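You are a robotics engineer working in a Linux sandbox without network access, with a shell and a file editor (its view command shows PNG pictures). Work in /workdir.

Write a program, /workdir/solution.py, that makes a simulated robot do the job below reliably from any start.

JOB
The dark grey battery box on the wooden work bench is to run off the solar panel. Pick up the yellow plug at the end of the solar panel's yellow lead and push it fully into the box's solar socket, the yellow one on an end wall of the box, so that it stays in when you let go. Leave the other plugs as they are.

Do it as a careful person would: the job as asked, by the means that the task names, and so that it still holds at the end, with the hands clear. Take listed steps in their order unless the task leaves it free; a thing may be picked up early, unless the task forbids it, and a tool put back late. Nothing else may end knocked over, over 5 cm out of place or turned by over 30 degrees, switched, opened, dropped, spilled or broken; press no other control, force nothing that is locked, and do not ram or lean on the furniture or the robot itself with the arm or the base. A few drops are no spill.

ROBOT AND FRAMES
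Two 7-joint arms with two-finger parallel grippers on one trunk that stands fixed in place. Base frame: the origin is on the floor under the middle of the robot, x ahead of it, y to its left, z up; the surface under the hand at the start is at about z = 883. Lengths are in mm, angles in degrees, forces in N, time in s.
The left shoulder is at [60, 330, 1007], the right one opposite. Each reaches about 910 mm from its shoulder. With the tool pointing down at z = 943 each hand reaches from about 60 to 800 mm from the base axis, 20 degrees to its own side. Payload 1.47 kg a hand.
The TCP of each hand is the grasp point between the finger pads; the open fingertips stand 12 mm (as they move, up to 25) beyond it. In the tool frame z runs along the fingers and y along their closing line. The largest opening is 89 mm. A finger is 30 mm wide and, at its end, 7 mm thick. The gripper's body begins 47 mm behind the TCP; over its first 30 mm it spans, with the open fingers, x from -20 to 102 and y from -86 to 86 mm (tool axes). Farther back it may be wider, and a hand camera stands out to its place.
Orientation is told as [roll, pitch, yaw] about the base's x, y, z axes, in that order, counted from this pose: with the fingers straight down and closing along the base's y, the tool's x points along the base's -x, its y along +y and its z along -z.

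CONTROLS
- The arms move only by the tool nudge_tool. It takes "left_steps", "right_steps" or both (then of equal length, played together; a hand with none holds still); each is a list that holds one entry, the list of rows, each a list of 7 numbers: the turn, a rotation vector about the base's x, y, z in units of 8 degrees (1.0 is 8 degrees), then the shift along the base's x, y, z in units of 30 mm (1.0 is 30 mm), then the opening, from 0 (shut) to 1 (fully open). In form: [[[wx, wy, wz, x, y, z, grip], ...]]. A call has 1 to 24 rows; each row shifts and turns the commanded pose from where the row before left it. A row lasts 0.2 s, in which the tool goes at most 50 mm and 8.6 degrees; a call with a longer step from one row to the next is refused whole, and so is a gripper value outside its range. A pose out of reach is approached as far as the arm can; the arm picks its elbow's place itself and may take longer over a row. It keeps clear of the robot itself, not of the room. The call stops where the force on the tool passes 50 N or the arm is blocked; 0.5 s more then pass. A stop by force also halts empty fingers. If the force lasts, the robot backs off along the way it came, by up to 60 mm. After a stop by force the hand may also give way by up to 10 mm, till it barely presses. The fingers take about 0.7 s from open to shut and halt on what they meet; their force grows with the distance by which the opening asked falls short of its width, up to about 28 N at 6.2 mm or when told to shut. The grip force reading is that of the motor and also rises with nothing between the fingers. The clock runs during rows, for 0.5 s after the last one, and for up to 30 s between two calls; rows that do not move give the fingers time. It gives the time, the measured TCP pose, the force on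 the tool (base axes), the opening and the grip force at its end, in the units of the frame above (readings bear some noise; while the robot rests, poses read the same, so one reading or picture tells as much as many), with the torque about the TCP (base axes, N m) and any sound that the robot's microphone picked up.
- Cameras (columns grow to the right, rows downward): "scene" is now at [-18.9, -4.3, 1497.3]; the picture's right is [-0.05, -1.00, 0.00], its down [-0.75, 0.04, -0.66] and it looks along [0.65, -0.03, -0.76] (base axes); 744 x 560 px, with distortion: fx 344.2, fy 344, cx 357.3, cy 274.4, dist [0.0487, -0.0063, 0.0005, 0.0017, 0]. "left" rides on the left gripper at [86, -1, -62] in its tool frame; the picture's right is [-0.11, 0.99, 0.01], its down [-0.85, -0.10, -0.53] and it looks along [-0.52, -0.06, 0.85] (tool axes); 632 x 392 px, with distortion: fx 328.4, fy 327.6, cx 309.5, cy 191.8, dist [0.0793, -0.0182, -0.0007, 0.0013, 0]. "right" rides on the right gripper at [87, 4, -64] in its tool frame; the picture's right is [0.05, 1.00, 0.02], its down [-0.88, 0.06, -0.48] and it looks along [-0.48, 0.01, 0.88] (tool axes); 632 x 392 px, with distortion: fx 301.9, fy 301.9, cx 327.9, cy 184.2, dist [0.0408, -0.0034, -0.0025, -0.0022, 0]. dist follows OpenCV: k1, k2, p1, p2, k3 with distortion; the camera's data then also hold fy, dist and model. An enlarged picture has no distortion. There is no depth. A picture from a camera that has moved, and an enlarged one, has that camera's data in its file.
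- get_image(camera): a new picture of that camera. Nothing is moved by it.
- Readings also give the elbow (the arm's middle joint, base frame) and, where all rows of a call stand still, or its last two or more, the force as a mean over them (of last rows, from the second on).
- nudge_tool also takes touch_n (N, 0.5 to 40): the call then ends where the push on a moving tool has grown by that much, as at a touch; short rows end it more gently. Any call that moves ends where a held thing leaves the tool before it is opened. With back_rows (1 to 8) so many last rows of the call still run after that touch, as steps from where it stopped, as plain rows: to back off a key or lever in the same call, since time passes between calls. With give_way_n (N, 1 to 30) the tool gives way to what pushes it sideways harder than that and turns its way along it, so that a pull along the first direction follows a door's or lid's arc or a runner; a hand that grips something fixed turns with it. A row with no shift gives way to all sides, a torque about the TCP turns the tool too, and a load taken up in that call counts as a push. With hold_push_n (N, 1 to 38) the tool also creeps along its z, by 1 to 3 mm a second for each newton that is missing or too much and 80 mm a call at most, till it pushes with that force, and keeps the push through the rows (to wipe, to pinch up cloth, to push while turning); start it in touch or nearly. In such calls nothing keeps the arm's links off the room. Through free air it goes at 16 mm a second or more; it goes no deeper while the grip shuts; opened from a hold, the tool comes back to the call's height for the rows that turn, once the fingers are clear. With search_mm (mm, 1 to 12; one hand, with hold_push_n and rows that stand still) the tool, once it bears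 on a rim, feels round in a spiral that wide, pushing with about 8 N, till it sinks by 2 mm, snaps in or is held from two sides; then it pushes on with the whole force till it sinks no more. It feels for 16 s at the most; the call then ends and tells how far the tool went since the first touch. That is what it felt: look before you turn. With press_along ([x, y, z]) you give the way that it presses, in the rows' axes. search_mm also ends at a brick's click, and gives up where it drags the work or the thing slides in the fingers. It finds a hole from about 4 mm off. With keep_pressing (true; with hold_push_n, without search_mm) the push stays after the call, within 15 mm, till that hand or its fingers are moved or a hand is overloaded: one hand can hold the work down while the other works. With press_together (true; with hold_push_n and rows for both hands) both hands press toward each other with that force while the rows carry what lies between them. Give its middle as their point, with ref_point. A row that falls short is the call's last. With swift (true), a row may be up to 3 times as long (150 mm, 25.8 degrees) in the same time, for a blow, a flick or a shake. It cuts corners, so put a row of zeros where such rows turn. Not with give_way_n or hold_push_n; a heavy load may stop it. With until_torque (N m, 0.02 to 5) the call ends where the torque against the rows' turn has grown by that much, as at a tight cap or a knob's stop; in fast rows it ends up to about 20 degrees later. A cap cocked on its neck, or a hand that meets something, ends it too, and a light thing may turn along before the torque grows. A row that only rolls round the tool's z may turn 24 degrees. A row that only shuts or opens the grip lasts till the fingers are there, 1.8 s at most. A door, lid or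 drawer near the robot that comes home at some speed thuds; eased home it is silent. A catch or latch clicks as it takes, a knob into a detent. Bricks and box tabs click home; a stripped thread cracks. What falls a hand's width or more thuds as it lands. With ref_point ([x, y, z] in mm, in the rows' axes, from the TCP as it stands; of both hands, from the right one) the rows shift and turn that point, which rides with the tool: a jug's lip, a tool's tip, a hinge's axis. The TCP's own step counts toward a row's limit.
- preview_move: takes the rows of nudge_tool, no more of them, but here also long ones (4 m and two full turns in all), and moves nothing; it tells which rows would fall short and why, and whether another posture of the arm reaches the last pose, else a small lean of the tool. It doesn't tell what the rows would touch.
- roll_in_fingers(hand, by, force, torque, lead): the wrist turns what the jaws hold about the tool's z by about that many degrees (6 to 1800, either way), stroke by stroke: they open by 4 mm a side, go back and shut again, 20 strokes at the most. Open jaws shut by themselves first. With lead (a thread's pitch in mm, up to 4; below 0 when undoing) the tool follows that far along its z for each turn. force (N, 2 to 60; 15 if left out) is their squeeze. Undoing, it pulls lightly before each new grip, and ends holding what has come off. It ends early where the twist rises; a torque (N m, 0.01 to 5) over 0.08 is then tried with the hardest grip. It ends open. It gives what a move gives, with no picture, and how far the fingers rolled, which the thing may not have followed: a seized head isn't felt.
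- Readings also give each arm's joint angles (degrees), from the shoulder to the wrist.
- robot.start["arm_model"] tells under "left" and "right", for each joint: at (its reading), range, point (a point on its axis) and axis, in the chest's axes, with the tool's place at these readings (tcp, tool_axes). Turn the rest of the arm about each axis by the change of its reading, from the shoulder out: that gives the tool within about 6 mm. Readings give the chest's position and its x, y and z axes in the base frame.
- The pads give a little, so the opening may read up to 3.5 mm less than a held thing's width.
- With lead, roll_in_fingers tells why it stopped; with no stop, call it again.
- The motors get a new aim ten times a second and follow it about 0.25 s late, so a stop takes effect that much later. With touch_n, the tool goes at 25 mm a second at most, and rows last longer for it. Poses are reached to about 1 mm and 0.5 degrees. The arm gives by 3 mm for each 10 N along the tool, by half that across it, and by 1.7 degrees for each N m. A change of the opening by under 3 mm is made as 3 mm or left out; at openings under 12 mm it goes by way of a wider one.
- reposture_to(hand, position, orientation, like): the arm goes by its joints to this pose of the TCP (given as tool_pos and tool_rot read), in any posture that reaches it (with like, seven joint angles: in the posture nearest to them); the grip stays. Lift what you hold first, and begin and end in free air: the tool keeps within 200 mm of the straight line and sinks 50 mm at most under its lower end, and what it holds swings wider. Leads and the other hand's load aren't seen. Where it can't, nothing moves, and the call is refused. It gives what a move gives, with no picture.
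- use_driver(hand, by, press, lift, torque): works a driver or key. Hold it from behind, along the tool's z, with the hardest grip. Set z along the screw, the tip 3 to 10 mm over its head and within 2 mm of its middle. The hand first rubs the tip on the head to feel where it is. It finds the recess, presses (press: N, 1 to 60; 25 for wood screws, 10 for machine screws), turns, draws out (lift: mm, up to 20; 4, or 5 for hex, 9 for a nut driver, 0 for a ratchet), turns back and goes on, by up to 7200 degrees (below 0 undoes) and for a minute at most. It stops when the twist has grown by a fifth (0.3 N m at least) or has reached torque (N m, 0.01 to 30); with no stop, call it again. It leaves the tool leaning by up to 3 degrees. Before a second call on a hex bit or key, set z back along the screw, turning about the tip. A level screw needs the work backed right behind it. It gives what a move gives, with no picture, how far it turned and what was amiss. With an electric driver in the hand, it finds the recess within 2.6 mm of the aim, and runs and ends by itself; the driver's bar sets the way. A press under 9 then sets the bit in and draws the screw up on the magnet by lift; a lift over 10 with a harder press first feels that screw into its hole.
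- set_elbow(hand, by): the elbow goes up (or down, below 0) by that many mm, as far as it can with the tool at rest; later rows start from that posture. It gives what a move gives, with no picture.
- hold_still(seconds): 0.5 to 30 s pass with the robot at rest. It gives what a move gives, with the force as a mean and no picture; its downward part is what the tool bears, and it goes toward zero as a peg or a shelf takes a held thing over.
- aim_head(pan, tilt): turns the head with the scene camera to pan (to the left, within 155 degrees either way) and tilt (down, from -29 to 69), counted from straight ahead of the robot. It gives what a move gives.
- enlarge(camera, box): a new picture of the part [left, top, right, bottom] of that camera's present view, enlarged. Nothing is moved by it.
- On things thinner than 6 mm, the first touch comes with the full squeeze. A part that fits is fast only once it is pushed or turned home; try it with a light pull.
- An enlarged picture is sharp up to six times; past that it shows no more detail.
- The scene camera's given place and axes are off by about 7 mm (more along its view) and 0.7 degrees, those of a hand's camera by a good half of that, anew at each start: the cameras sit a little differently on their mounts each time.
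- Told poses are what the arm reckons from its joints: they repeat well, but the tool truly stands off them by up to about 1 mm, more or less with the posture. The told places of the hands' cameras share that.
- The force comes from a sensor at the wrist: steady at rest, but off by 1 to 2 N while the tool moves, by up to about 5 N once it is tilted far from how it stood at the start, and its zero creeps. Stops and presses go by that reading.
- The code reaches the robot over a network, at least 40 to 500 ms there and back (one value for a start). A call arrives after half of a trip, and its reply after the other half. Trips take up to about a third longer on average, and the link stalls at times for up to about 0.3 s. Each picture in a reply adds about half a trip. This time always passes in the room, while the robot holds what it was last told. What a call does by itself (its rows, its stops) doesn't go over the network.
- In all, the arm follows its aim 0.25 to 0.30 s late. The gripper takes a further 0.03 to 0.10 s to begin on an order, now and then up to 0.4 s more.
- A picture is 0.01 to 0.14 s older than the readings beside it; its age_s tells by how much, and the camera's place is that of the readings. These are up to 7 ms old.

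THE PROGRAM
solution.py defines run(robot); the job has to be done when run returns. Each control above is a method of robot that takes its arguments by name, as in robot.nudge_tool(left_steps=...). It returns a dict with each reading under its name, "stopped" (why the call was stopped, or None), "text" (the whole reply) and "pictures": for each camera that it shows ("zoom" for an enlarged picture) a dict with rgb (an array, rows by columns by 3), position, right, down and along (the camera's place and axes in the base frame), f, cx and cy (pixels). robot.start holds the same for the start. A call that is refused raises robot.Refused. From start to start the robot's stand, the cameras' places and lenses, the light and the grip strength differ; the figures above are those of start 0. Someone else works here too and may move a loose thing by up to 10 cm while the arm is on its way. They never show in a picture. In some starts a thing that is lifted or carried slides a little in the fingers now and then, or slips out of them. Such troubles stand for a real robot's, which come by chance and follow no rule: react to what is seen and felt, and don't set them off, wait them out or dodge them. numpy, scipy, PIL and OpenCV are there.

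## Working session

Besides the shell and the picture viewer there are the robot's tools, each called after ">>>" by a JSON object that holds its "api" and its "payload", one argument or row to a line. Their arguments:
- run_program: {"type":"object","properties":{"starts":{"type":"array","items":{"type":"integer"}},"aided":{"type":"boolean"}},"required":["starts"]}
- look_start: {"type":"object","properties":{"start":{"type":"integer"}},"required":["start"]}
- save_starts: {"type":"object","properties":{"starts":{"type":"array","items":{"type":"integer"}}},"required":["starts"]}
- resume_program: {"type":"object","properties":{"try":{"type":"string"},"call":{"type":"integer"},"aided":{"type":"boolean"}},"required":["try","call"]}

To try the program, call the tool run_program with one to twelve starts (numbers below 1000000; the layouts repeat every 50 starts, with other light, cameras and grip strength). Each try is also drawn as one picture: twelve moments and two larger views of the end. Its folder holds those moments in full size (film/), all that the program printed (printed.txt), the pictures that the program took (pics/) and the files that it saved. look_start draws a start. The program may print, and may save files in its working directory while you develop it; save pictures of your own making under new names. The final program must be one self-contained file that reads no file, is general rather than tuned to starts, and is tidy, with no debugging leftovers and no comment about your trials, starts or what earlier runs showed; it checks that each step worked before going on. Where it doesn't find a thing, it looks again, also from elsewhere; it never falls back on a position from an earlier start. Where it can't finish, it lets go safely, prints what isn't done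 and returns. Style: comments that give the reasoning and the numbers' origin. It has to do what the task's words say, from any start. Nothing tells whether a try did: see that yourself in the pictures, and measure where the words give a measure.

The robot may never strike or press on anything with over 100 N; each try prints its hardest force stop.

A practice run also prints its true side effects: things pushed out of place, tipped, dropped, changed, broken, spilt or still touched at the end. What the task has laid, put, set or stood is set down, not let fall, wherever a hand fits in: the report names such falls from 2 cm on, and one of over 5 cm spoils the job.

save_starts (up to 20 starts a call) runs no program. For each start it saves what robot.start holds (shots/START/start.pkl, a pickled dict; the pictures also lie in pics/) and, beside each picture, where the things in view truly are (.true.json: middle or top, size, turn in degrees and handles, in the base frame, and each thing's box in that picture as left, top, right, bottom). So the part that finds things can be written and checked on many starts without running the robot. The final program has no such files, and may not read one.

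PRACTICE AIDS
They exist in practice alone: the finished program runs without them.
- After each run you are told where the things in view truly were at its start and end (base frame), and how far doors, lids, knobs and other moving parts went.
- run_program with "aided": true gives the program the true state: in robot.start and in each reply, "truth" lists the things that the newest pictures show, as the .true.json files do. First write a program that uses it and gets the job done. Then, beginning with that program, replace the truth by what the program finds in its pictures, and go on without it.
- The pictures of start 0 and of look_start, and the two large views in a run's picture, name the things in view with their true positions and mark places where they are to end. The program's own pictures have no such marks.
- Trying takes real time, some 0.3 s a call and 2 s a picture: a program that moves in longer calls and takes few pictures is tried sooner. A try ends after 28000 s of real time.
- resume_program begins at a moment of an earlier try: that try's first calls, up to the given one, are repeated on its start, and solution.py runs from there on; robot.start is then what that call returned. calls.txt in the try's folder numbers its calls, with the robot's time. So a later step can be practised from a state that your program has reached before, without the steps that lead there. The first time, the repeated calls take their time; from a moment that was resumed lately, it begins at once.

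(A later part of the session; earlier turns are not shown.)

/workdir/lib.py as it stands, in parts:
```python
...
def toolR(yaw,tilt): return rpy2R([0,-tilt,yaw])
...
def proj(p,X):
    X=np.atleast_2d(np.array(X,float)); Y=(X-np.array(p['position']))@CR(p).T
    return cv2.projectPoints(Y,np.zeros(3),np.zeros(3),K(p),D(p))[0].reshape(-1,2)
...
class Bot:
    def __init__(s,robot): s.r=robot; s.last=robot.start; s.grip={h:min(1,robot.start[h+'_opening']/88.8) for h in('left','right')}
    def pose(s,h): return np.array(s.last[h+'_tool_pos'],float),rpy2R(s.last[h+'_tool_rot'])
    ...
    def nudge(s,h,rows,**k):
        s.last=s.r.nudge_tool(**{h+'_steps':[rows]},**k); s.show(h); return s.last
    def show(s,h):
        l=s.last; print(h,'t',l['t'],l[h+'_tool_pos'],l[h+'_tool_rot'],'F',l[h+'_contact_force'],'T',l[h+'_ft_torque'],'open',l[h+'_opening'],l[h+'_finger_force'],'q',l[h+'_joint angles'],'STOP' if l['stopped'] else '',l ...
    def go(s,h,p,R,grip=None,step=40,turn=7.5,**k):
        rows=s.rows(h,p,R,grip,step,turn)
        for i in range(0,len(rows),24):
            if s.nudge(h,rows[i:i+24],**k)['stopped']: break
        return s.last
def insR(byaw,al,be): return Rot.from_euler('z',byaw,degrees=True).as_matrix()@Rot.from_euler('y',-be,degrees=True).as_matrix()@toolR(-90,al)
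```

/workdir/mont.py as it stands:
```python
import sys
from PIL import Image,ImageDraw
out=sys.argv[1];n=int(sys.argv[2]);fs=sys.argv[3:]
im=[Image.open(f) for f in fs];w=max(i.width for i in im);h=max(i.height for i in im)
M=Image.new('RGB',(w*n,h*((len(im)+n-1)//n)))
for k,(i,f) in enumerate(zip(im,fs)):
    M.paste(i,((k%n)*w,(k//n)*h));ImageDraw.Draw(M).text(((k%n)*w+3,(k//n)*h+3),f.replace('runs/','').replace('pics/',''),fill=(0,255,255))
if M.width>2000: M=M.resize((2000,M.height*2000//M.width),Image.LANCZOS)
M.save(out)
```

View /workdir/pics/a.png

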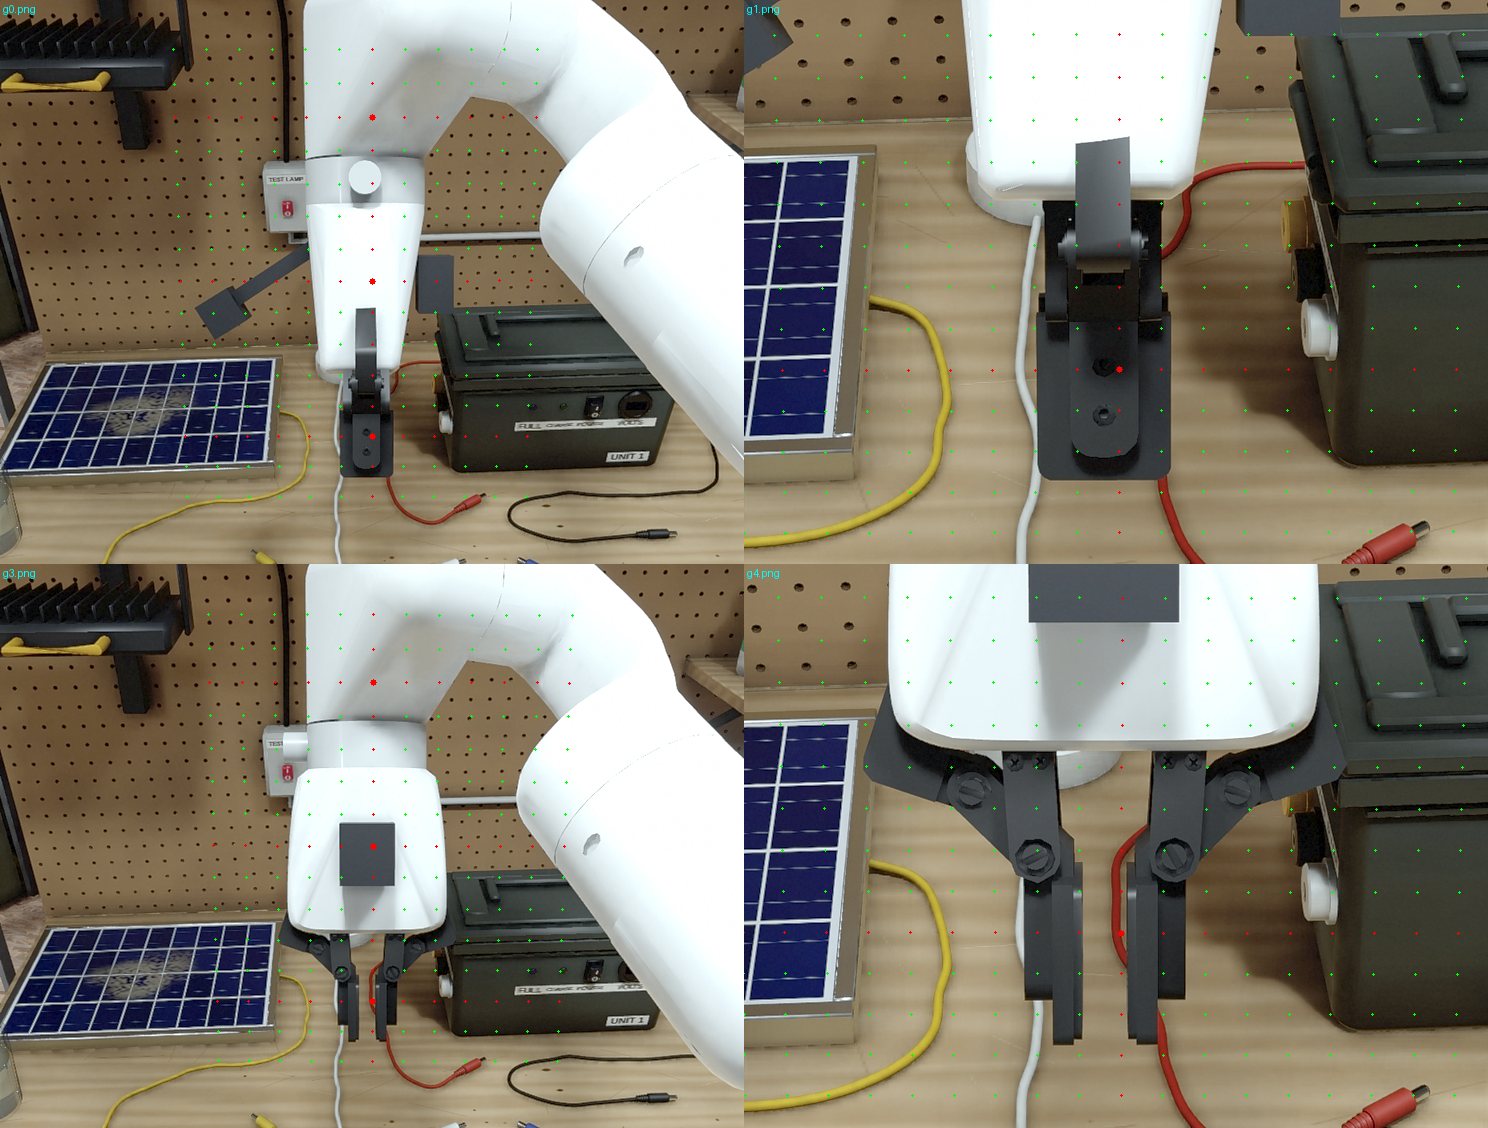

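```bash
cd /workdir; python3 -c "
import json,glob,numpy as np
for s in (5,10,12,20,22):
    T={}
    for f in glob.glob(f'shots/{s}/pics/*.true.json'):
        for t in json.load(open(f))['things']: T[t['name']]=t
    b=T['battery box'];k=T['battery box solar socket'];a=np.radians(k['yaw']);d=np.array(k['centre'])-b['centre']
    print(b,k['size'],d[0]*np.cos(a)+d[1]*np.sin(a),-d[0]*np.sin(a)+d[1]*np.cos(a))
"
cat > e1.py <<'E'
def run(robot):
    b=Bot(robot)
    T={t['name']:t for t in robot.start['truth']}
    S=np.array(T['battery box solar socket']['centre']); P=np.array(T['solar panel plug']['centre'])
    by=T['battery box solar socket']['yaw']; py=T['solar panel plug']['yaw']+90
    out=[]
    def tr(r):
        for t in r['truth']:
            if t['name'] in('solar panel plug',): print('   ',t)
    def z(cam,X,w=53):
        r=robot.get_image(camera=cam);pic=r['pictures'][cam];tr(r)
        H,W=pic['rgb'].shape[:2];h=w*H/W
        u=np.clip(proj(pic,X)[0],[w,h],[W-w,H-h]); r=robot.enlarge(camera=cam,box=[int(u[0]-w),int(u[1]-h),int(u[0]+w),int(u[1]+h)]);out.append((r['pictures']['zoom'],b.pose('right')))
        pickle.dump(out,open('out.pkl','wb'))
    b.go('left',[330,380,1230],toolR(0,0))
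    al=12
    R=toolR(py,al); a=np.array([np.cos(np.radians(py)),np.sin(np.radians(py)),0])
    front=P+12.5*a
    corner=R@[-15,0,25]; low=R@[15,0,25]
    tcp=front-2*a-corner; tcp[2]=P[2]-5.5-low[2]
    b.go('right',tcp+[0,0,60],R,grip=24/89)
    z('right',P)
    b.go('right',tcp+[0,0,8],R)
    z('right',P,70)
    r=b.go('right',tcp+[0,0,-4],R,step=1,touch_n=3); print(r['text'])
    p,_=b.pose('right')
    b.go('right',p+[0,0,1],R)
    r=b.nudge('right',[[0,0,0,0,0,0,0]]);b.grip['right']=0; print(r['text'])
    z('right',P,70)
    loc=R.T@(P-b.pose('right')[0])
    b.go('right',p+[0,0,60],R)
    z('right',P+[0,0,60],70)
    n=np.array([-np.sin(np.radians(by)),np.cos(np.radians(by)),0])
    Ri=insR(by,al,75)
    b.go('right',[560,0,960],insR(by,al,40))
    g=S+n*(6+22.5+40)
    b.go('right',g-Ri@loc,Ri)
    z('right',g,90)
    z('scene',g+[-60,0,0],80)
E
cat lib.py e1.py > solution.py
```

```text
{'name': 'battery box', 'centre': [673.0, -325.0, 948.0], 'size': [271.0, 126.0, 146.0], 'yaw': -92.0, 'tilt': 0, 'foot_top_z': [875.0, 1021.0], 'box': [-30, 245, 144, 346]} [25.0, 25.0, 12.0] 37.15828418985689 139.38171299014027
{'name': 'battery box', 'centre': [699.0, -195.0, 946.0], 'size': [271.0, 126.0, 146.0], 'yaw': -93.0, 'tilt': 0, 'foot_top_z': [873.0, 1019.0], 'box': [-18, 292, 201, 391]} [25.0, 25.0, 12.0] 38.76693259342709 139.21970024855204
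{'name': 'battery box', 'centre': [689.0, -264.0, 952.0], 'size': [271.0, 126.0, 146.0], 'yaw': -87.0, 'tilt': 0, 'foot_top_z': [879.0, 1025.0], 'box': [-14, 208, 172, 320]} [25.0, 25.0, 12.0] 40.334144477156016 139.07967784437776
{'name': 'battery box', 'centre': [690.0, -299.0, 956.0], 'size': [271.0, 126.0, 146.0], 'yaw': -93.0, 'tilt': 0, 'foot_top_z': [883.0, 1029.0], 'box': [-42, 265, 166, 363]} [25.0, 25.0, 12.0] 39.765562128181664 139.272036204795
{'name': 'battery box', 'centre': [706.0, -238.0, 947.0], 'size': [271.0, 126.0, 146.0], 'yaw': -95.0, 'tilt': 0, 'foot_top_z': [874.0, 1020.0], 'box': [-30, 301, 136, 412]} [25.0, 25.0, 12.0] 38.95274858899751 139.92742182060795
```

>>> {"api": "run_program", "payload": {
  "starts": [0],
  "aided": true
}}

```text
start 0: the program ran to its end; ended at 18 s after 21 calls; force stops 0; side effects: solar panel plug is still touched; picture: runs/006_start0/film.png
truly, at the start (base frame, mm): solar panel plug middle [532.0, 101.0, 888.0], turned -40.0 degrees; battery box solar socket middle [760.0, -95.0, 951.0], turned 3.0 degrees; modem plug middle [521.0, -183.0, 888.0], turned -36.0 degrees; work light plug middle [524.0, -88.0, 888.0], turned -156.0 degrees; solar panel lead middle [573.0, 158.0, 885.0]; battery box switch middle [665.0, -264.0, 986.0], turned to -13.0 degrees (shut -13.0, open 13.0); battery box lid middle [729.0, -232.0, 1040.0], turned to -0.0 degrees (shut 0.0, open 112.0); fan plug middle [569.0, -322.0, 888.0], turned -177.0 degrees; red charger plug middle [616.0, -123.0, 888.0], turned -146.0 degrees; battery box handle middle [752.0, -230.0, 1053.0], turned to -0.0 degrees (shut 0.0, open 90.0); water glass middle [564.0, 403.0, 933.0], turned -85.0 degrees; test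 lamp head middle [774.0, 281.0, 1349.0], turned to -0.0 degrees (shut 0.0, open 75.0)
truly, at the end (base frame, mm): solar panel plug middle [755.0, -26.0, 951.0], turned -174.0 degrees; battery box solar socket middle [760.0, -95.0, 951.0], turned 3.0 degrees; red charger lead middle [766.0, -55.0, 886.0]; work light lead middle [644.0, 18.0, 885.0]; work light switch middle [873.0, 26.0, 911.0], turned to -13.0 degrees (shut -13.0, open 13.0); work light middle [888.0, 27.0, 972.0], turned -87.0 degrees; solar panel lead middle [665.0, 118.0, 896.0]; battery box middle [728.0, -236.0, 956.0], turned -87.0 degrees; red charger plug middle [616.0, -123.0, 888.0], turned -146.0 degrees; battery box lid middle [729.0, -232.0, 1040.0], turned to -0.0 degrees (shut 0.0, open 112.0); work light plug middle [524.0, -88.0, 888.0], turned -156.0 degrees; battery box handle middle [752.0, -230.0, 1053.0], turned to -0.0 degrees (shut 0.0, open 90.0); battery box switch middle [665.0, -264.0, 986.0], turned to -13.0 degrees (shut -13.0, open 13.0); test lamp switch middle [910.0, 98.0, 1127.0], turned to -13.0 degrees (shut -13.0, open 13.0); mains charger middle [904.0, -223.0, 901.0], turned -87.0 degrees; modem plug middle [521.0, -183.0, 888.0], turned -36.0 degrees
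truly, parts that move: battery box switch turns from -13 (shut) to 13 (open) degrees: -13 at the start, -13 to -13 on the way, -13 at the end; battery box lid turns from 0 (shut) to 112 (open) degrees: -0 at the start, -0 to -0 on the way, -0 at the end; battery box handle turns from 0 (shut) to 90 (open) degrees: -0 at the start, -0 to -0 on the way, -0 at the end; test lamp head turns from 0 (shut) to 75 (open) degrees: -0 at the start, -0 to -0 on the way, -0 at the end; work light switch turns from -13 (shut) to 13 (open) degrees: -13 at the start, -13 to -13 on the way, -13 at the end; test lamp switch turns from -13 (shut) to 13 (open) degrees: -13 at the start, -13 to -13 on the way, -13 at the end
, 0.0], [0.0, 1.0, 0.0], [0.0, 0.0, 1.0]]
head pan, tilt: [-3.0, 49.0]
stopped in row 9 (right hand): the force on the tool changed by as much as was asked; the commanded pose now lies on the row's line, as far along as the tool got
right t 9.7 [525.7, 94.3, 911.8] [0.1, -12.0, 49.8] F [-0.1, 0.1, -0.1] T [0.0, -0.02, 0.0] open 24.1 0.0 q [8.4, 31.4, 40.8, 95.3, -24.3, 49.9, -173.0]   []
right t 10.7 [525.8, 94.0, 911.9] [-0.1, -11.8, 50.1] F [0.2, 0.2, -0.2] T [-0.02, 0.03, 0.01] open 10.7 28.1 q [8.5, 31.5, 40.8, 95.1, -24.4, 50.3, -173.2]   []
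t: 10.7
left_tool_pos: [330.0, 379.4, 1229.8]
left_tool_rot: [0.0, 0.0, 0.1]
left_contact_force: [0.1, 0.0, -0.7]
left_mean force: [0.12, 0.13, -0.75]
left_ft_torque: [0.0, 0.02, 0.0]
left_opening: 88.8
left_finger_force: 0.0
left_joint angles: [49.9, -38.9, -29.4, 98.2, -19.9, 115.5, -162.5]
left_elbow: [-16.1, 460.1, 1264.0]
right_tool_pos: [525.8, 94.0, 911.9]
right_tool_rot: [-0.1, -11.8, 50.1]
right_contact_force: [0.2, 0.2, -0.2]
right_mean force: [0.15, 0.18, -0.15]
right_ft_torque: [-0.02, 0.03, 0.01]
right_opening: 10.7
right_finger_force: 28.1
right_joint angles: [8.5, 31.5, 40.8, 95.1, -24.4, 50.3, -173.2]
right_elbow: [239.8, -268.1, 1236.1]
right joints allow a turn about the tool's z of: [360.0, -20.0]
chest position: [0.1, 0.1, 1007.1]
chest axes: [[1.0, 0.0, 0.0], [0.0, 1.0, 0.0], [0.0, 0.0, 1.0]]
head pan, tilt: [-3.0, 49.0]
    {'name': 'solar panel plug', 'centre': [531.0, 101.0, 888.0], 'size': [11.0, 11.0, 45.0], 'yaw': -40.0, 'tilt': 90, 'foot_top_z': [882.0, 894.0]}
right t 11.8 [525.8, 94.3, 970.3] [-0.1, -11.9, 50.1] F [0.6, 0.0, -0.7] T [0.01, 0.06, 0.01] open 10.7 27.6 q [7.7, 28.3, 43.0, 90.1, -21.4, 57.8, -175.2]   []
    {'name': 'solar panel plug', 'centre': [531.0, 101.0, 947.0], 'size': [11.0, 11.0, 45.0], 'yaw': -40.0, 'tilt': 90, 'foot_top_z': [941.0, 953.0]}
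right t 16.3 [560.1, -0.3, 961.0] [40.4, -9.3, -95.0] F [-0.2, 0.8, -0.2] T [-0.09, -0.02, -0.05] open 10.7 28.3 q [29.1, 13.6, 14.8, 111.1, -56.7, 47.0, -8.2]   []
right t 18.1 [732.3, -18.2, 957.4] [75.7, -3.3, -98.5] F [-0.9, 1.6, -0.6] T [-0.07, -0.07, -0.21] open 10.7 27.8 q [32.6, 34.8, 1.2, 93.6, -110.8, 45.2, 37.0]   []
    {'name': 'solar panel plug', 'centre': [755.0, -26.0, 951.0], 'size': [11.0, 11.0, 45.0], 'yaw': -174.0, 'tilt': 91, 'foot_top_z': [945.0, 958.0]}
    {'name': 'solar panel plug', 'centre': [755.0, -26.0, 951.0], 'size': [11.0, 11.0, 45.0], 'yaw': -174.0, 'tilt': 91, 'foot_top_z': [944.0, 958.0]}
```

```bash
cd /workdir; grep -E "^(right|left) t" runs/006_start0/printed.txt; python3 mont.py pics/a.png 3 runs/006_start0/pics/*zoom.png $(ls runs/006_start0/pics/*right.png|tail -2) $(ls runs/006_start0/pics/*scene.png|tail -1)
```

```text
left t 2.0 [329.6, 379.6, 1229.9] [-0.2, 0.0, 0.0] F [0.2, -0.7, -0.4] T [0.1, 0.03, 0.01] open 88.8 0.0 q [49.9, -39.0, -29.4, 98.3, -19.9, 115.4, -162.6]   []
right t 5.3 [525.8, 94.6, 970.0] [0.1, -12.1, 49.9] F [0.5, 0.0, -0.6] T [0.02, 0.06, 0.02] open 24.1 0.0 q [7.7, 28.2, 42.9, 90.2, -21.0, 57.5, -175.2]   []
right t 6.4 [525.7, 92.9, 917.9] [0.1, -12.0, 50.3] F [0.4, 0.1, -0.4] T [0.0, 0.05, 0.01] open 24.1 0.0 q [8.0, 30.9, 41.2, 95.1, -23.8, 50.6, -173.8]   []
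right t 8.9 [525.6, 94.3, 910.9] [0.1, -12.0, 49.8] F [-0.2, 0.2, 0.3] T [-0.04, -0.02, 0.0] open 24.1 0.1 q [8.5, 31.5, 40.7, 95.4, -24.3, 49.8, -172.9] STOP stopped in row 9 (right hand): the force on the tool changed by as much as was asked; the commanded pose now lies on the row's line, as far along as the tool got []
right t 9.7 [525.7, 94.3, 911.8] [0.1, -12.0, 49.8] F [-0.1, 0.1, -0.1] T [0.0, -0.02, 0.0] open 24.1 0.0 q [8.4, 31.4, 40.8, 95.3, -24.3, 49.9, -173.0]   []
right t 10.7 [525.8, 94.0, 911.9] [-0.1, -11.8, 50.1] F [0.2, 0.2, -0.2] T [-0.02, 0.03, 0.01] open 10.7 28.1 q [8.5, 31.5, 40.8, 95.1, -24.4, 50.3, -173.2]   []
right t 11.8 [525.8, 94.3, 970.3] [-0.1, -11.9, 50.1] F [0.6, 0.0, -0.7] T [0.01, 0.06, 0.01] open 10.7 27.6 q [7.7, 28.3, 43.0, 90.1, -21.4, 57.8, -175.2]   []
right t 16.3 [560.1, -0.3, 961.0] [40.4, -9.3, -95.0] F [-0.2, 0.8, -0.2] T [-0.09, -0.02, -0.05] open 10.7 28.3 q [29.1, 13.6, 14.8, 111.1, -56.7, 47.0, -8.2]   []
right t 18.1 [732.3, -18.2, 957.4] [75.7, -3.3, -98.5] F [-0.9, 1.6, -0.6] T [-0.07, -0.07, -0.21] open 10.7 27.8 q [32.6, 34.8, 1.2, 93.6, -110.8, 45.2, 37.0]   []
```

View /workdir/pics/a.png

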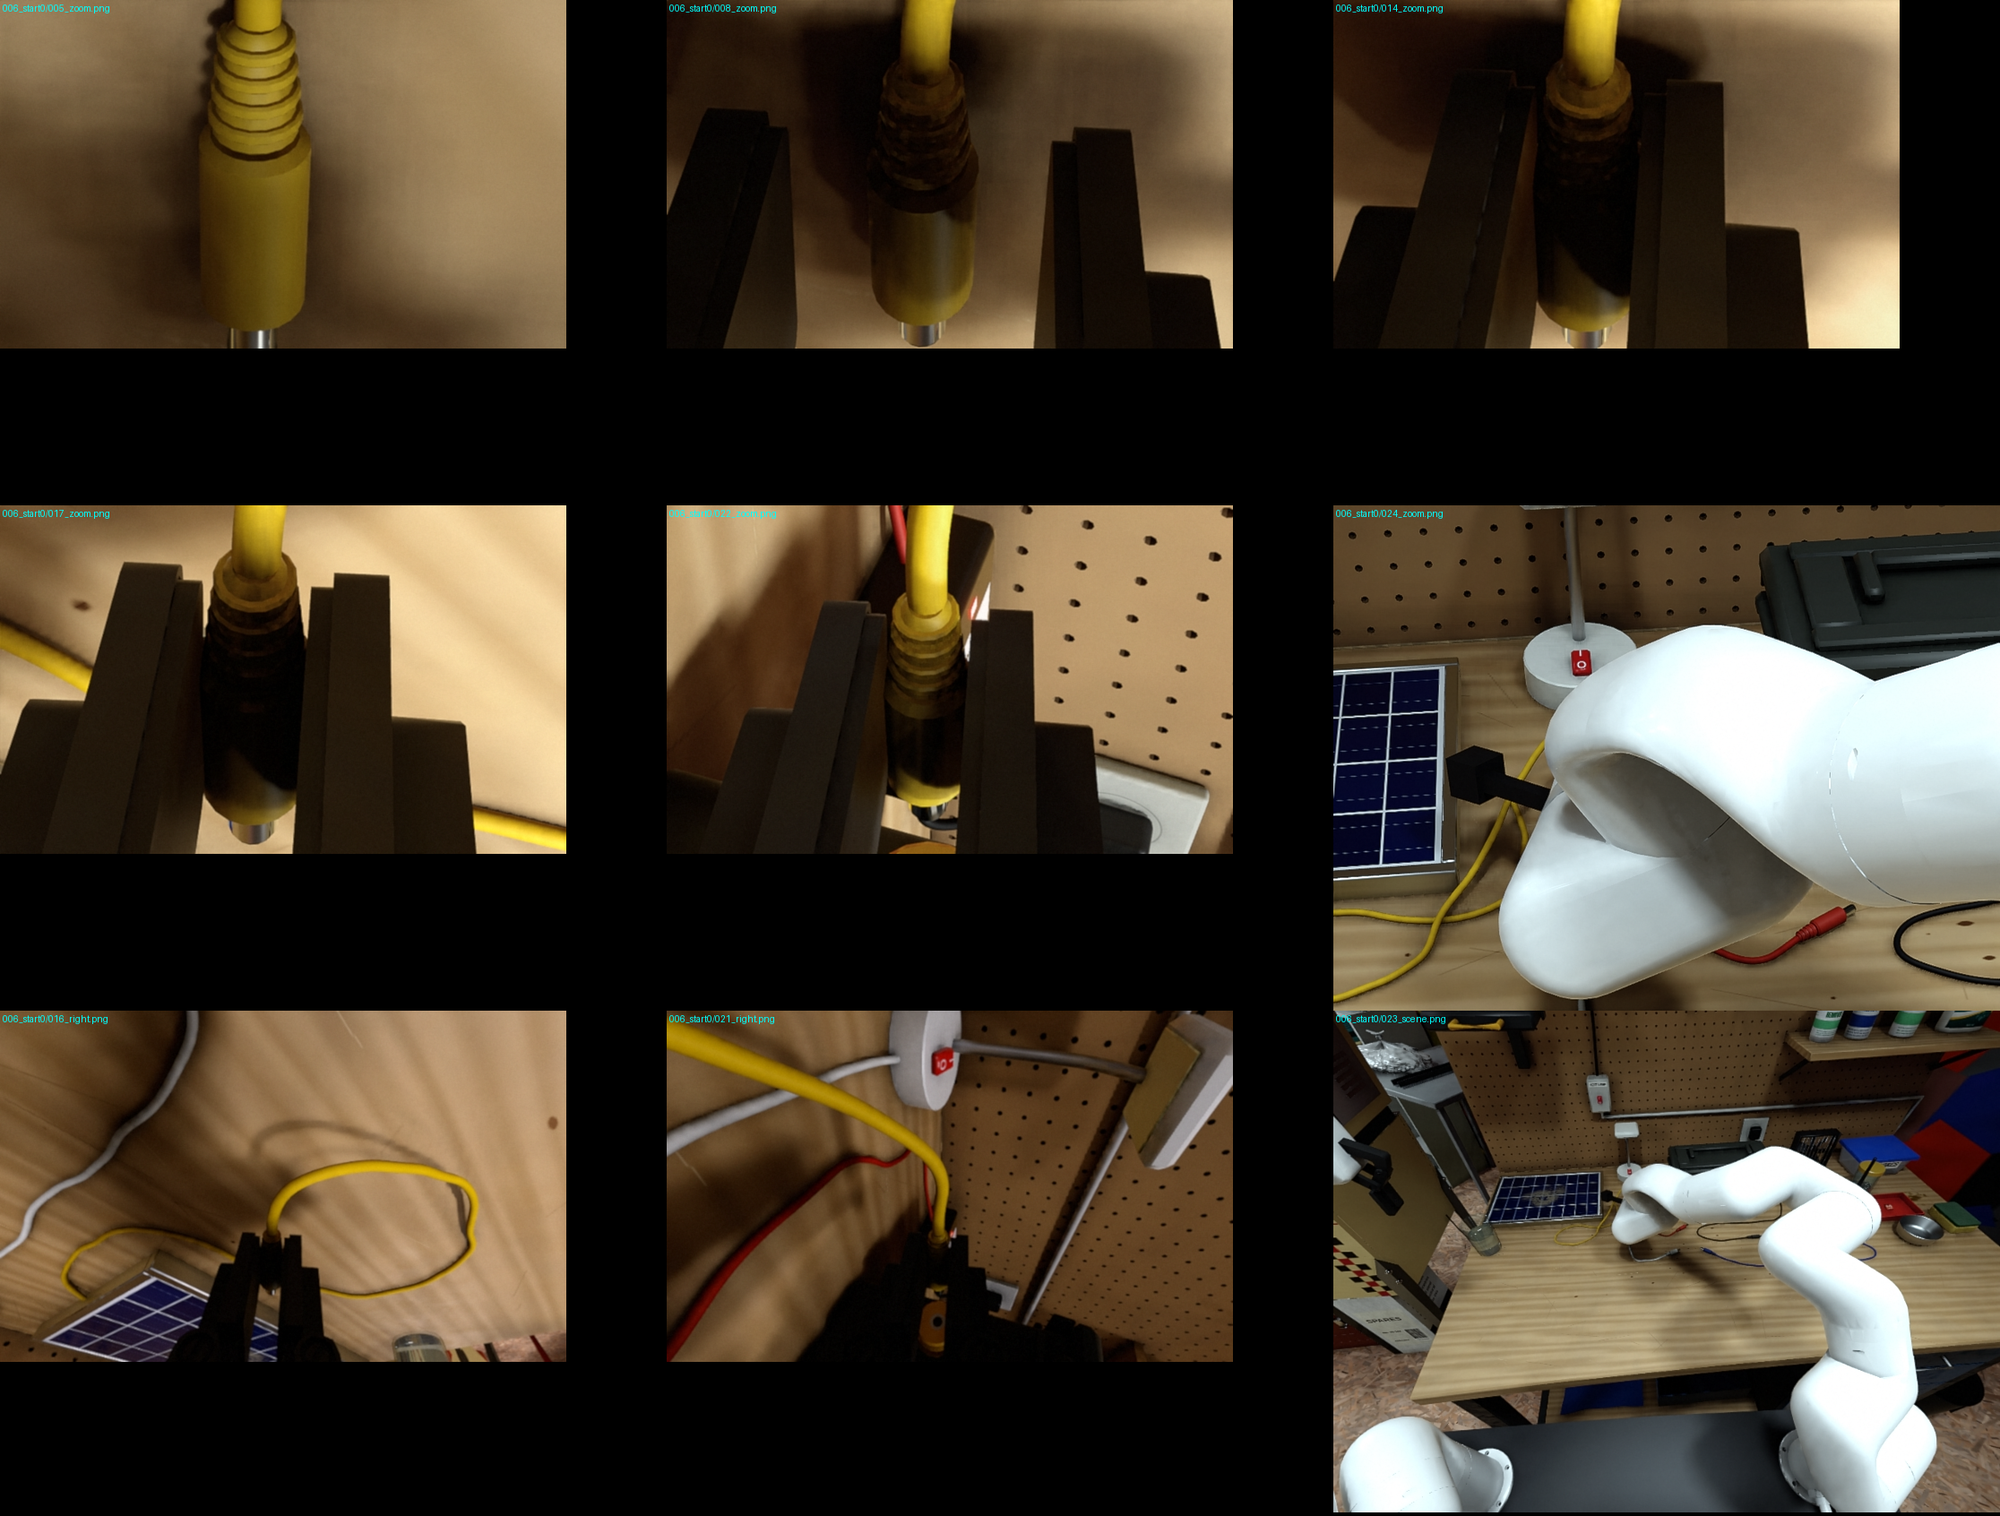

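```bash
cd /workdir; cat > e1.py <<'E'
def run(robot):
    b=Bot(robot); b.grip={'left':1,'right':0}
    out=[]
    def tr(r):
        for t in r['truth']:
            if t['name'] in('solar panel plug',): print('   ',t); return t
    def z(cam,X,w=53):
        r=robot.get_image(camera=cam);pic=r['pictures'][cam];t=tr(r)
        H,W=pic['rgb'].shape[:2];h=w*H/W
        u=np.clip(proj(pic,X)[0],[w,h],[W-w,H-h]); r=robot.enlarge(camera=cam,box=[int(u[0]-w),int(u[1]-h),int(u[0]+w),int(u[1]+h)]);out.append((r['pictures']['zoom'],b.pose('right')))
        pickle.dump(out,open('out.pkl','wb')); return t
    b.last=robot.hold_still(seconds=.5);b.show('right')
    S=np.array([760,-95,951.]);by=3
    n=np.array([-np.sin(np.radians(by)),np.cos(np.radians(by)),0])
    Z=lambda a:Rot.from_euler('z',a,degrees=True).as_matrix()
    b.go('left',[400,300,1200],toolR(70,0))
    b.go('left',[480,230,1150],toolR(-30,35)@Z(180))
    b.go('left',[760,0,1080],toolR(-30,60)@Z(180))
    t=z('left',S+n*40,70)
    p,R=b.pose('right')
    loc=R.T@(np.array(t['centre'])-p)
    R=Z(-177-t['yaw'])@R
    b.go('right',S+n*(6+22.5+5)-R@loc,R,step=10,touch_n=4)
    t=z('left',S+n*25); z('right',S+n*15)
    r=b.nudge('right',[[0,0,0,0,0,0,0]]*10,hold_push_n=25,search_mm=4,press_along=(-n).tolist());print(r['text'][-700:])
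    t=z('left',S+n*25); z('right',S+n*15)
E
sed -i "s/s.grip={h:min(1,robot.start\[h+'_opening'\]\/88.8)/s.grip={h:min(1,robot.start.get(h+'_opening',89)\/88.8)/" lib.py
cat lib.py e1.py > solution.py
```

```text
(no output)
```

>>> {"api": "resume_program", "payload": {
  "try": "006_start0",
  "call": 17,
  "aided": true
}}

```text
start 0: the program ran to its end; ended at 40 s after 16 calls; force stops 0; side effects: battery box was pushed out of place; solar panel plug is still touched; picture: runs/007_start0/film.png
truly, at the start (base frame, mm): solar panel plug middle [532.0, 101.0, 888.0], turned -40.0 degrees; battery box solar socket middle [760.0, -95.0, 951.0], turned 3.0 degrees; modem plug middle [521.0, -183.0, 888.0], turned -36.0 degrees; work light plug middle [524.0, -88.0, 888.0], turned -156.0 degrees; solar panel lead middle [573.0, 158.0, 885.0]; battery box switch middle [665.0, -264.0, 986.0], turned to -13.0 degrees (shut -13.0, open 13.0); battery box lid middle [729.0, -232.0, 1040.0], turned to -0.0 degrees (shut 0.0, open 112.0); fan plug middle [569.0, -322.0, 888.0], turned -177.0 degrees; red charger plug middle [616.0, -123.0, 888.0], turned -146.0 degrees; battery box handle middle [752.0, -230.0, 1053.0], turned to -0.0 degrees (shut 0.0, open 90.0); water glass middle [564.0, 403.0, 933.0], turned -85.0 degrees; test lamp head middle [774.0, 281.0, 1349.0], turned to -0.0 degrees (shut 0.0, open 75.0)
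truly, at the end (base frame, mm): solar panel plug middle [765.0, -132.0, 951.0], turned -179.0 degrees; battery box solar socket middle [766.0, -157.0, 951.0], turned -1.0 degrees; red charger lead middle [766.0, -55.0, 886.0]; battery box middle [726.0, -296.0, 956.0], turned -91.0 degrees; work light middle [888.0, 27.0, 972.0], turned -87.0 degrees; battery box lid middle [728.0, -292.0, 1040.0], turned to -0.0 degrees (shut 0.0, open 112.0); test lamp switch middle [910.0, 98.0, 1127.0], turned to -13.0 degrees (shut -13.0, open 13.0); battery box handle middle [750.0, -291.0, 1053.0], turned to -0.0 degrees (shut 0.0, open 90.0); work light lead middle [644.0, 18.0, 885.0]; mains charger middle [904.0, -223.0, 901.0], turned -87.0 degrees; work light switch middle [873.0, 26.0, 911.0], turned to -13.0 degrees (shut -13.0, open 13.0); solar panel lead middle [682.0, 69.0, 896.0]; fan lead middle [658.0, -329.0, 885.0]; work light plug middle [524.0, -88.0, 888.0], turned -156.0 degrees; modem plug middle [521.0, -183.0, 888.0], turned -36.0 degrees; fan plug middle [569.0, -322.0, 888.0], turned -177.0 degrees
truly, parts that move: battery box switch turns from -13 (shut) to 13 (open) degrees: -13 at the start, -13 to -13 on the way, -13 at the end; battery box lid turns from 0 (shut) to 112 (open) degrees: -0 at the start, -0 to -0 on the way, -0 at the end; battery box handle turns from 0 (shut) to 90 (open) degrees: -0 at the start, -0 to -0 on the way, -0 at the end; test lamp head turns from 0 (shut) to 75 (open) degrees: -0 at the start, -0 to -0 on the way, -0 at the end; work light switch turns from -13 (shut) to 13 (open) degrees: -13 at the start, -13 to -13 on the way, -13 at the end; test lamp switch turns from -13 (shut) to 13 (open) degrees: -13 at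 the start, -13 to -13 on the way, -13 at the end
right t 19.1 [732.1, -18.2, 957.3] [75.6, -3.3, -98.5] F [-0.8, 1.7, -0.5] T [-0.07, -0.06, -0.23] open 10.7 28.0 q [32.6, 34.7, 1.3, 93.6, -110.8, 45.2, 37.0]   []
left t 21.8 [400.2, 299.9, 1200.0] [0.1, -0.1, 70.2] F [0.1, -0.6, -0.1] T [0.09, 0.03, 0.0] open 88.8 0.0 q [34.1, -22.3, -20.2, 98.3, -7.9, 102.8, -96.2]   []
left t 24.8 [480.6, 230.6, 1149.1] [-0.2, 35.1, 149.7] F [0.0, 0.2, -0.3] T [-0.03, -0.03, -0.04] open 88.8 0.0 q [17.0, -33.3, -6.7, 130.9, 9.8, 49.4, -24.0]   []
left t 28.1 [759.0, 1.5, 1081.2] [0.3, 60.0, 150.1] F [0.1, -0.5, -0.5] T [-0.01, -0.06, -0.02] open 88.8 0.1 q [24.5, 28.4, 3.7, 89.5, 29.4, 2.6, -32.0]   []
    {'name': 'solar panel plug', 'centre': [756.0, -26.0, 952.0], 'size': [11.0, 11.0, 45.0], 'yaw': -175.0, 'tilt': 90, 'foot_top_z': [945.0, 958.0]}
right t 30.2 [735.3, -53.8, 956.8] [75.5, -3.3, -100.3] F [-0.7, 1.6, -0.2] T [-0.05, -0.02, -0.19] open 10.7 28.1 q [30.9, 32.6, 0.0, 96.8, -112.1, 44.5, 38.9]   []
    {'name': 'solar panel plug', 'centre': [758.0, -62.0, 951.0], 'size': [11.0, 11.0, 45.0], 'yaw': -177.0, 'tilt': 90, 'foot_top_z': [944.0, 958.0]}
    {'name': 'solar panel plug', 'centre': [758.0, -62.0, 951.0], 'size': [11.0, 11.0, 45.0], 'yaw': -178.0, 'tilt': 90, 'foot_top_z': [944.0, 958.0]}
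right t 40.1 [741.6, -128.4, 957.2] [75.5, -0.5, -92.2] F [-1.4, 6.7, -0.3] T [-0.04, -0.03, -0.18] open 10.7 28.0 q [22.0, 26.6, -1.9, 104.1, -136.4, 32.3, 57.5]   []
.1
left_joint angles: [24.6, 28.4, 3.5, 89.3, 29.3, 2.7, -31.8]
left_elbow: [227.1, 249.9, 1240.0]
right_tool_pos: [741.6, -128.4, 957.2]
right_tool_rot: [75.5, -0.5, -92.2]
right_contact_force: [-1.4, 6.7, -0.3]
right_mean force: [-0.64, 8.18, -0.61]
right_ft_torque: [-0.04, -0.03, -0.18]
right_opening: 10.7
right_finger_force: 28.0
right_joint angles: [22.0, 26.6, -1.9, 104.1, -136.4, 32.3, 57.5]
right_elbow: [225.9, -265.0, 1246.1]
right joints allow a turn about the tool's z of: [130.0, -320.0]
the right tool went since the first touch: [7.1, -67.3, -0.1]
chest position: [0.1, 0.2, 1007.1]
chest axes: [[1.0, 0.0, 0.0], [0.0, 1.0, -0.0001], [0.0, 0.0001, 1.0]]
head pan, tilt: [-3.0, 49.0]
    {'name': 'solar panel plug', 'centre': [765.0, -132.0, 951.0], 'size': [11.0, 11.0, 45.0], 'yaw': -179.0, 'tilt': 89, 'foot_top_z': [944.0, 959.0]}
    {'name': 'solar panel plug', 'centre': [765.0, -132.0, 951.0], 'size': [11.0, 11.0, 45.0], 'yaw': -179.0, 'tilt': 89, 'foot_top_z': [944.0, 959.0]}
```

```bash
cd /workdir; cat runs/007_start0/calls.txt | tail -20; python3 mont.py pics/a.png 3 runs/007_start0/pics/*zoom.png $(ls runs/007_start0/pics/*left.png|tail -2|head -1)
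```

```text
14 11.8 s get_image
15 11.9 s enlarge
16 16.3 s nudge_tool
17 18.1 s nudge_tool
18 19.1 s hold_still
19 21.8 s nudge_tool
20 24.8 s nudge_tool
21 28.1 s nudge_tool
22 28.1 s get_image
23 28.2 s enlarge
24 30.2 s nudge_tool
25 30.3 s get_image
26 30.4 s enlarge
27 30.4 s get_image
28 30.5 s enlarge
29 40.1 s nudge_tool
30 40.2 s get_image
31 40.3 s enlarge
32 40.4 s get_image
33 40.4 s enlarge
```

View /workdir/pics/a.png

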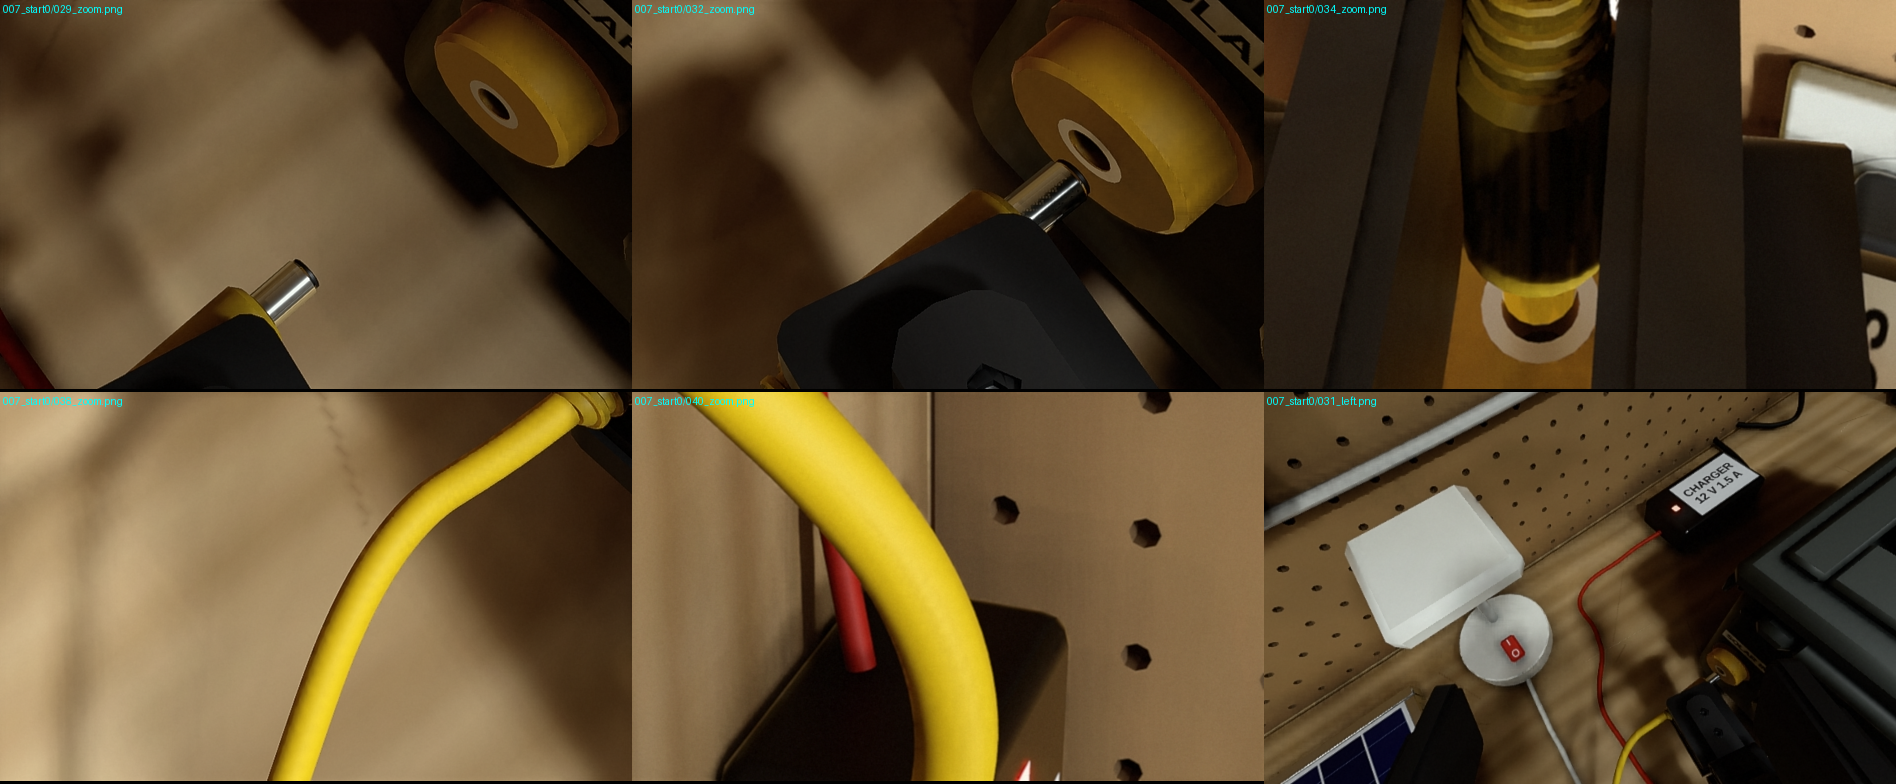

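```bash
cd /workdir; cat >> lib.py <<'E'
def Z(a): return Rot.from_euler('z',a,degrees=True).as_matrix()
class Eyes:
    def __init__(s,b): s.b=b;s.out=[];s.T={}
    def tr(s,r):
        for t in r.get('truth',[]):
            s.T[t['name']]=t
            if t['name'] in('solar panel plug','battery box solar socket'): print('   ',t['name'],t['centre'],t['yaw'],t['tilt'])
        return s.T.get('solar panel plug')
    def z(s,cam,X,w=53):
        robot=s.b.r
        r=robot.get_image(camera=cam);pic=r['pictures'][cam];t=s.tr(r)
        H,W=pic['rgb'].shape[:2];h=w*H/W
        u=np.clip(proj(pic,X)[0],[w,h],[W-w,H-h]); r=robot.enlarge(camera=cam,box=[int(u[0]-w),int(u[1]-h),int(u[0]+w),int(u[1]+h)]);s.out.append((r['pictures']['zoom'],s.b.pose('left'),s.b.pose('right'),dict(s.T)))
        pickle.dump(s.out,open('out.pkl','wb')); return t
E
cat > e1.py <<'E'
def run(robot):
    b=Bot(robot);e=Eyes(b);z=e.z
    T={t['name']:t for t in robot.start['truth']}
    S=np.array(T['battery box solar socket']['centre']); P=np.array(T['solar panel plug']['centre'])
    by=T['battery box solar socket']['yaw']; py=T['solar panel plug']['yaw']+90
    n=Z(by)@[0,1,0]
    al=57
    R=toolR(py,al)@Z(180); a=Z(py)@[1,0,0]
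    b.go('right',[330,-330,1230],toolR(0,0))
    b.go('left',[420,150,1150],toolR(100,0))
    b.go('left',[480,100,1050],toolR(py,0)@Z(180))
    low=R@[-14,0,24]
    tcp=P+2*a-low; tcp[2]=P[2]-5.5-low[2]
    b.go('left',tcp+[0,0,50],R,grip=24/89)
    z('left',P,70)
    b.go('left',tcp+[0,0,8],R)
    z('left',P,80)
    r=b.go('left',tcp+[0,0,-4],R,step=1,touch_n=3)
    p,_=b.pose('left')
    b.go('left',p+[0,0,.3],R)
    r=b.nudge('left',[[0,0,0,0,0,0,0]]);b.grip['left']=0
    z('left',P,80)
    loc=R.T@(P-b.pose('left')[0])
    b.go('left',p+[0,0,60],R)
    z('left',P+[0,0,60],80)
    Ri=insR(by,al,70)@Z(180)
    b.go('left',[620,50,960],insR(by+30,al,40)@Z(180))
    g=S+n*(6+22.5+25)
    b.go('left',g-Ri@loc,Ri)
    z('left',g-15*n,110)
    Rr=insR(by,0,45)
    tip=S+Z(by)@[-25,-40,100]
    b.go('right',tip+[-60,0,60]-25*Rr[:,2],Rr,grip=0)
    b.go('right',tip+[0,0,20]-25*Rr[:,2],Rr)
    z('right',g-15*n,90)
    z('scene',g+[-60,0,0],110)
    b.go('right',tip+[0,0,-20]-25*Rr[:,2],Rr,step=3,touch_n=4)
    r=b.nudge('right',[[0,0,0,0,0,0,0]]*8,hold_push_n=25,press_along=[0,0,-1],keep_pressing=True);print(r['text'][-300:])
    t=z('right',g-15*n,90)
    p,R=b.pose('left')
    loc=R.T@(np.array(t['centre'])-p)
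    R=Z(by-180-t['yaw'])@R
    S=np.array(e.T['battery box solar socket']['centre'])
    b.go('left',S+n*(6+22.5+5)-R@loc,R,step=10,touch_n=4)
    z('left',S+n*25,90); z('right',S+n*25,70)
    for i in range(9):
        r=b.nudge('left',[[0,0,0,*(-n/30),0]]*2+[[0]*7]*2); print(r['text'].split('head pan')[1][20:]); e.tr(r)
        if r['left_contact_force'][1]>28: break
    z('left',S+n*25,90); z('right',S+n*25,70)
E
cat lib.py e1.py > solution.py
```

```text
(no output)
```

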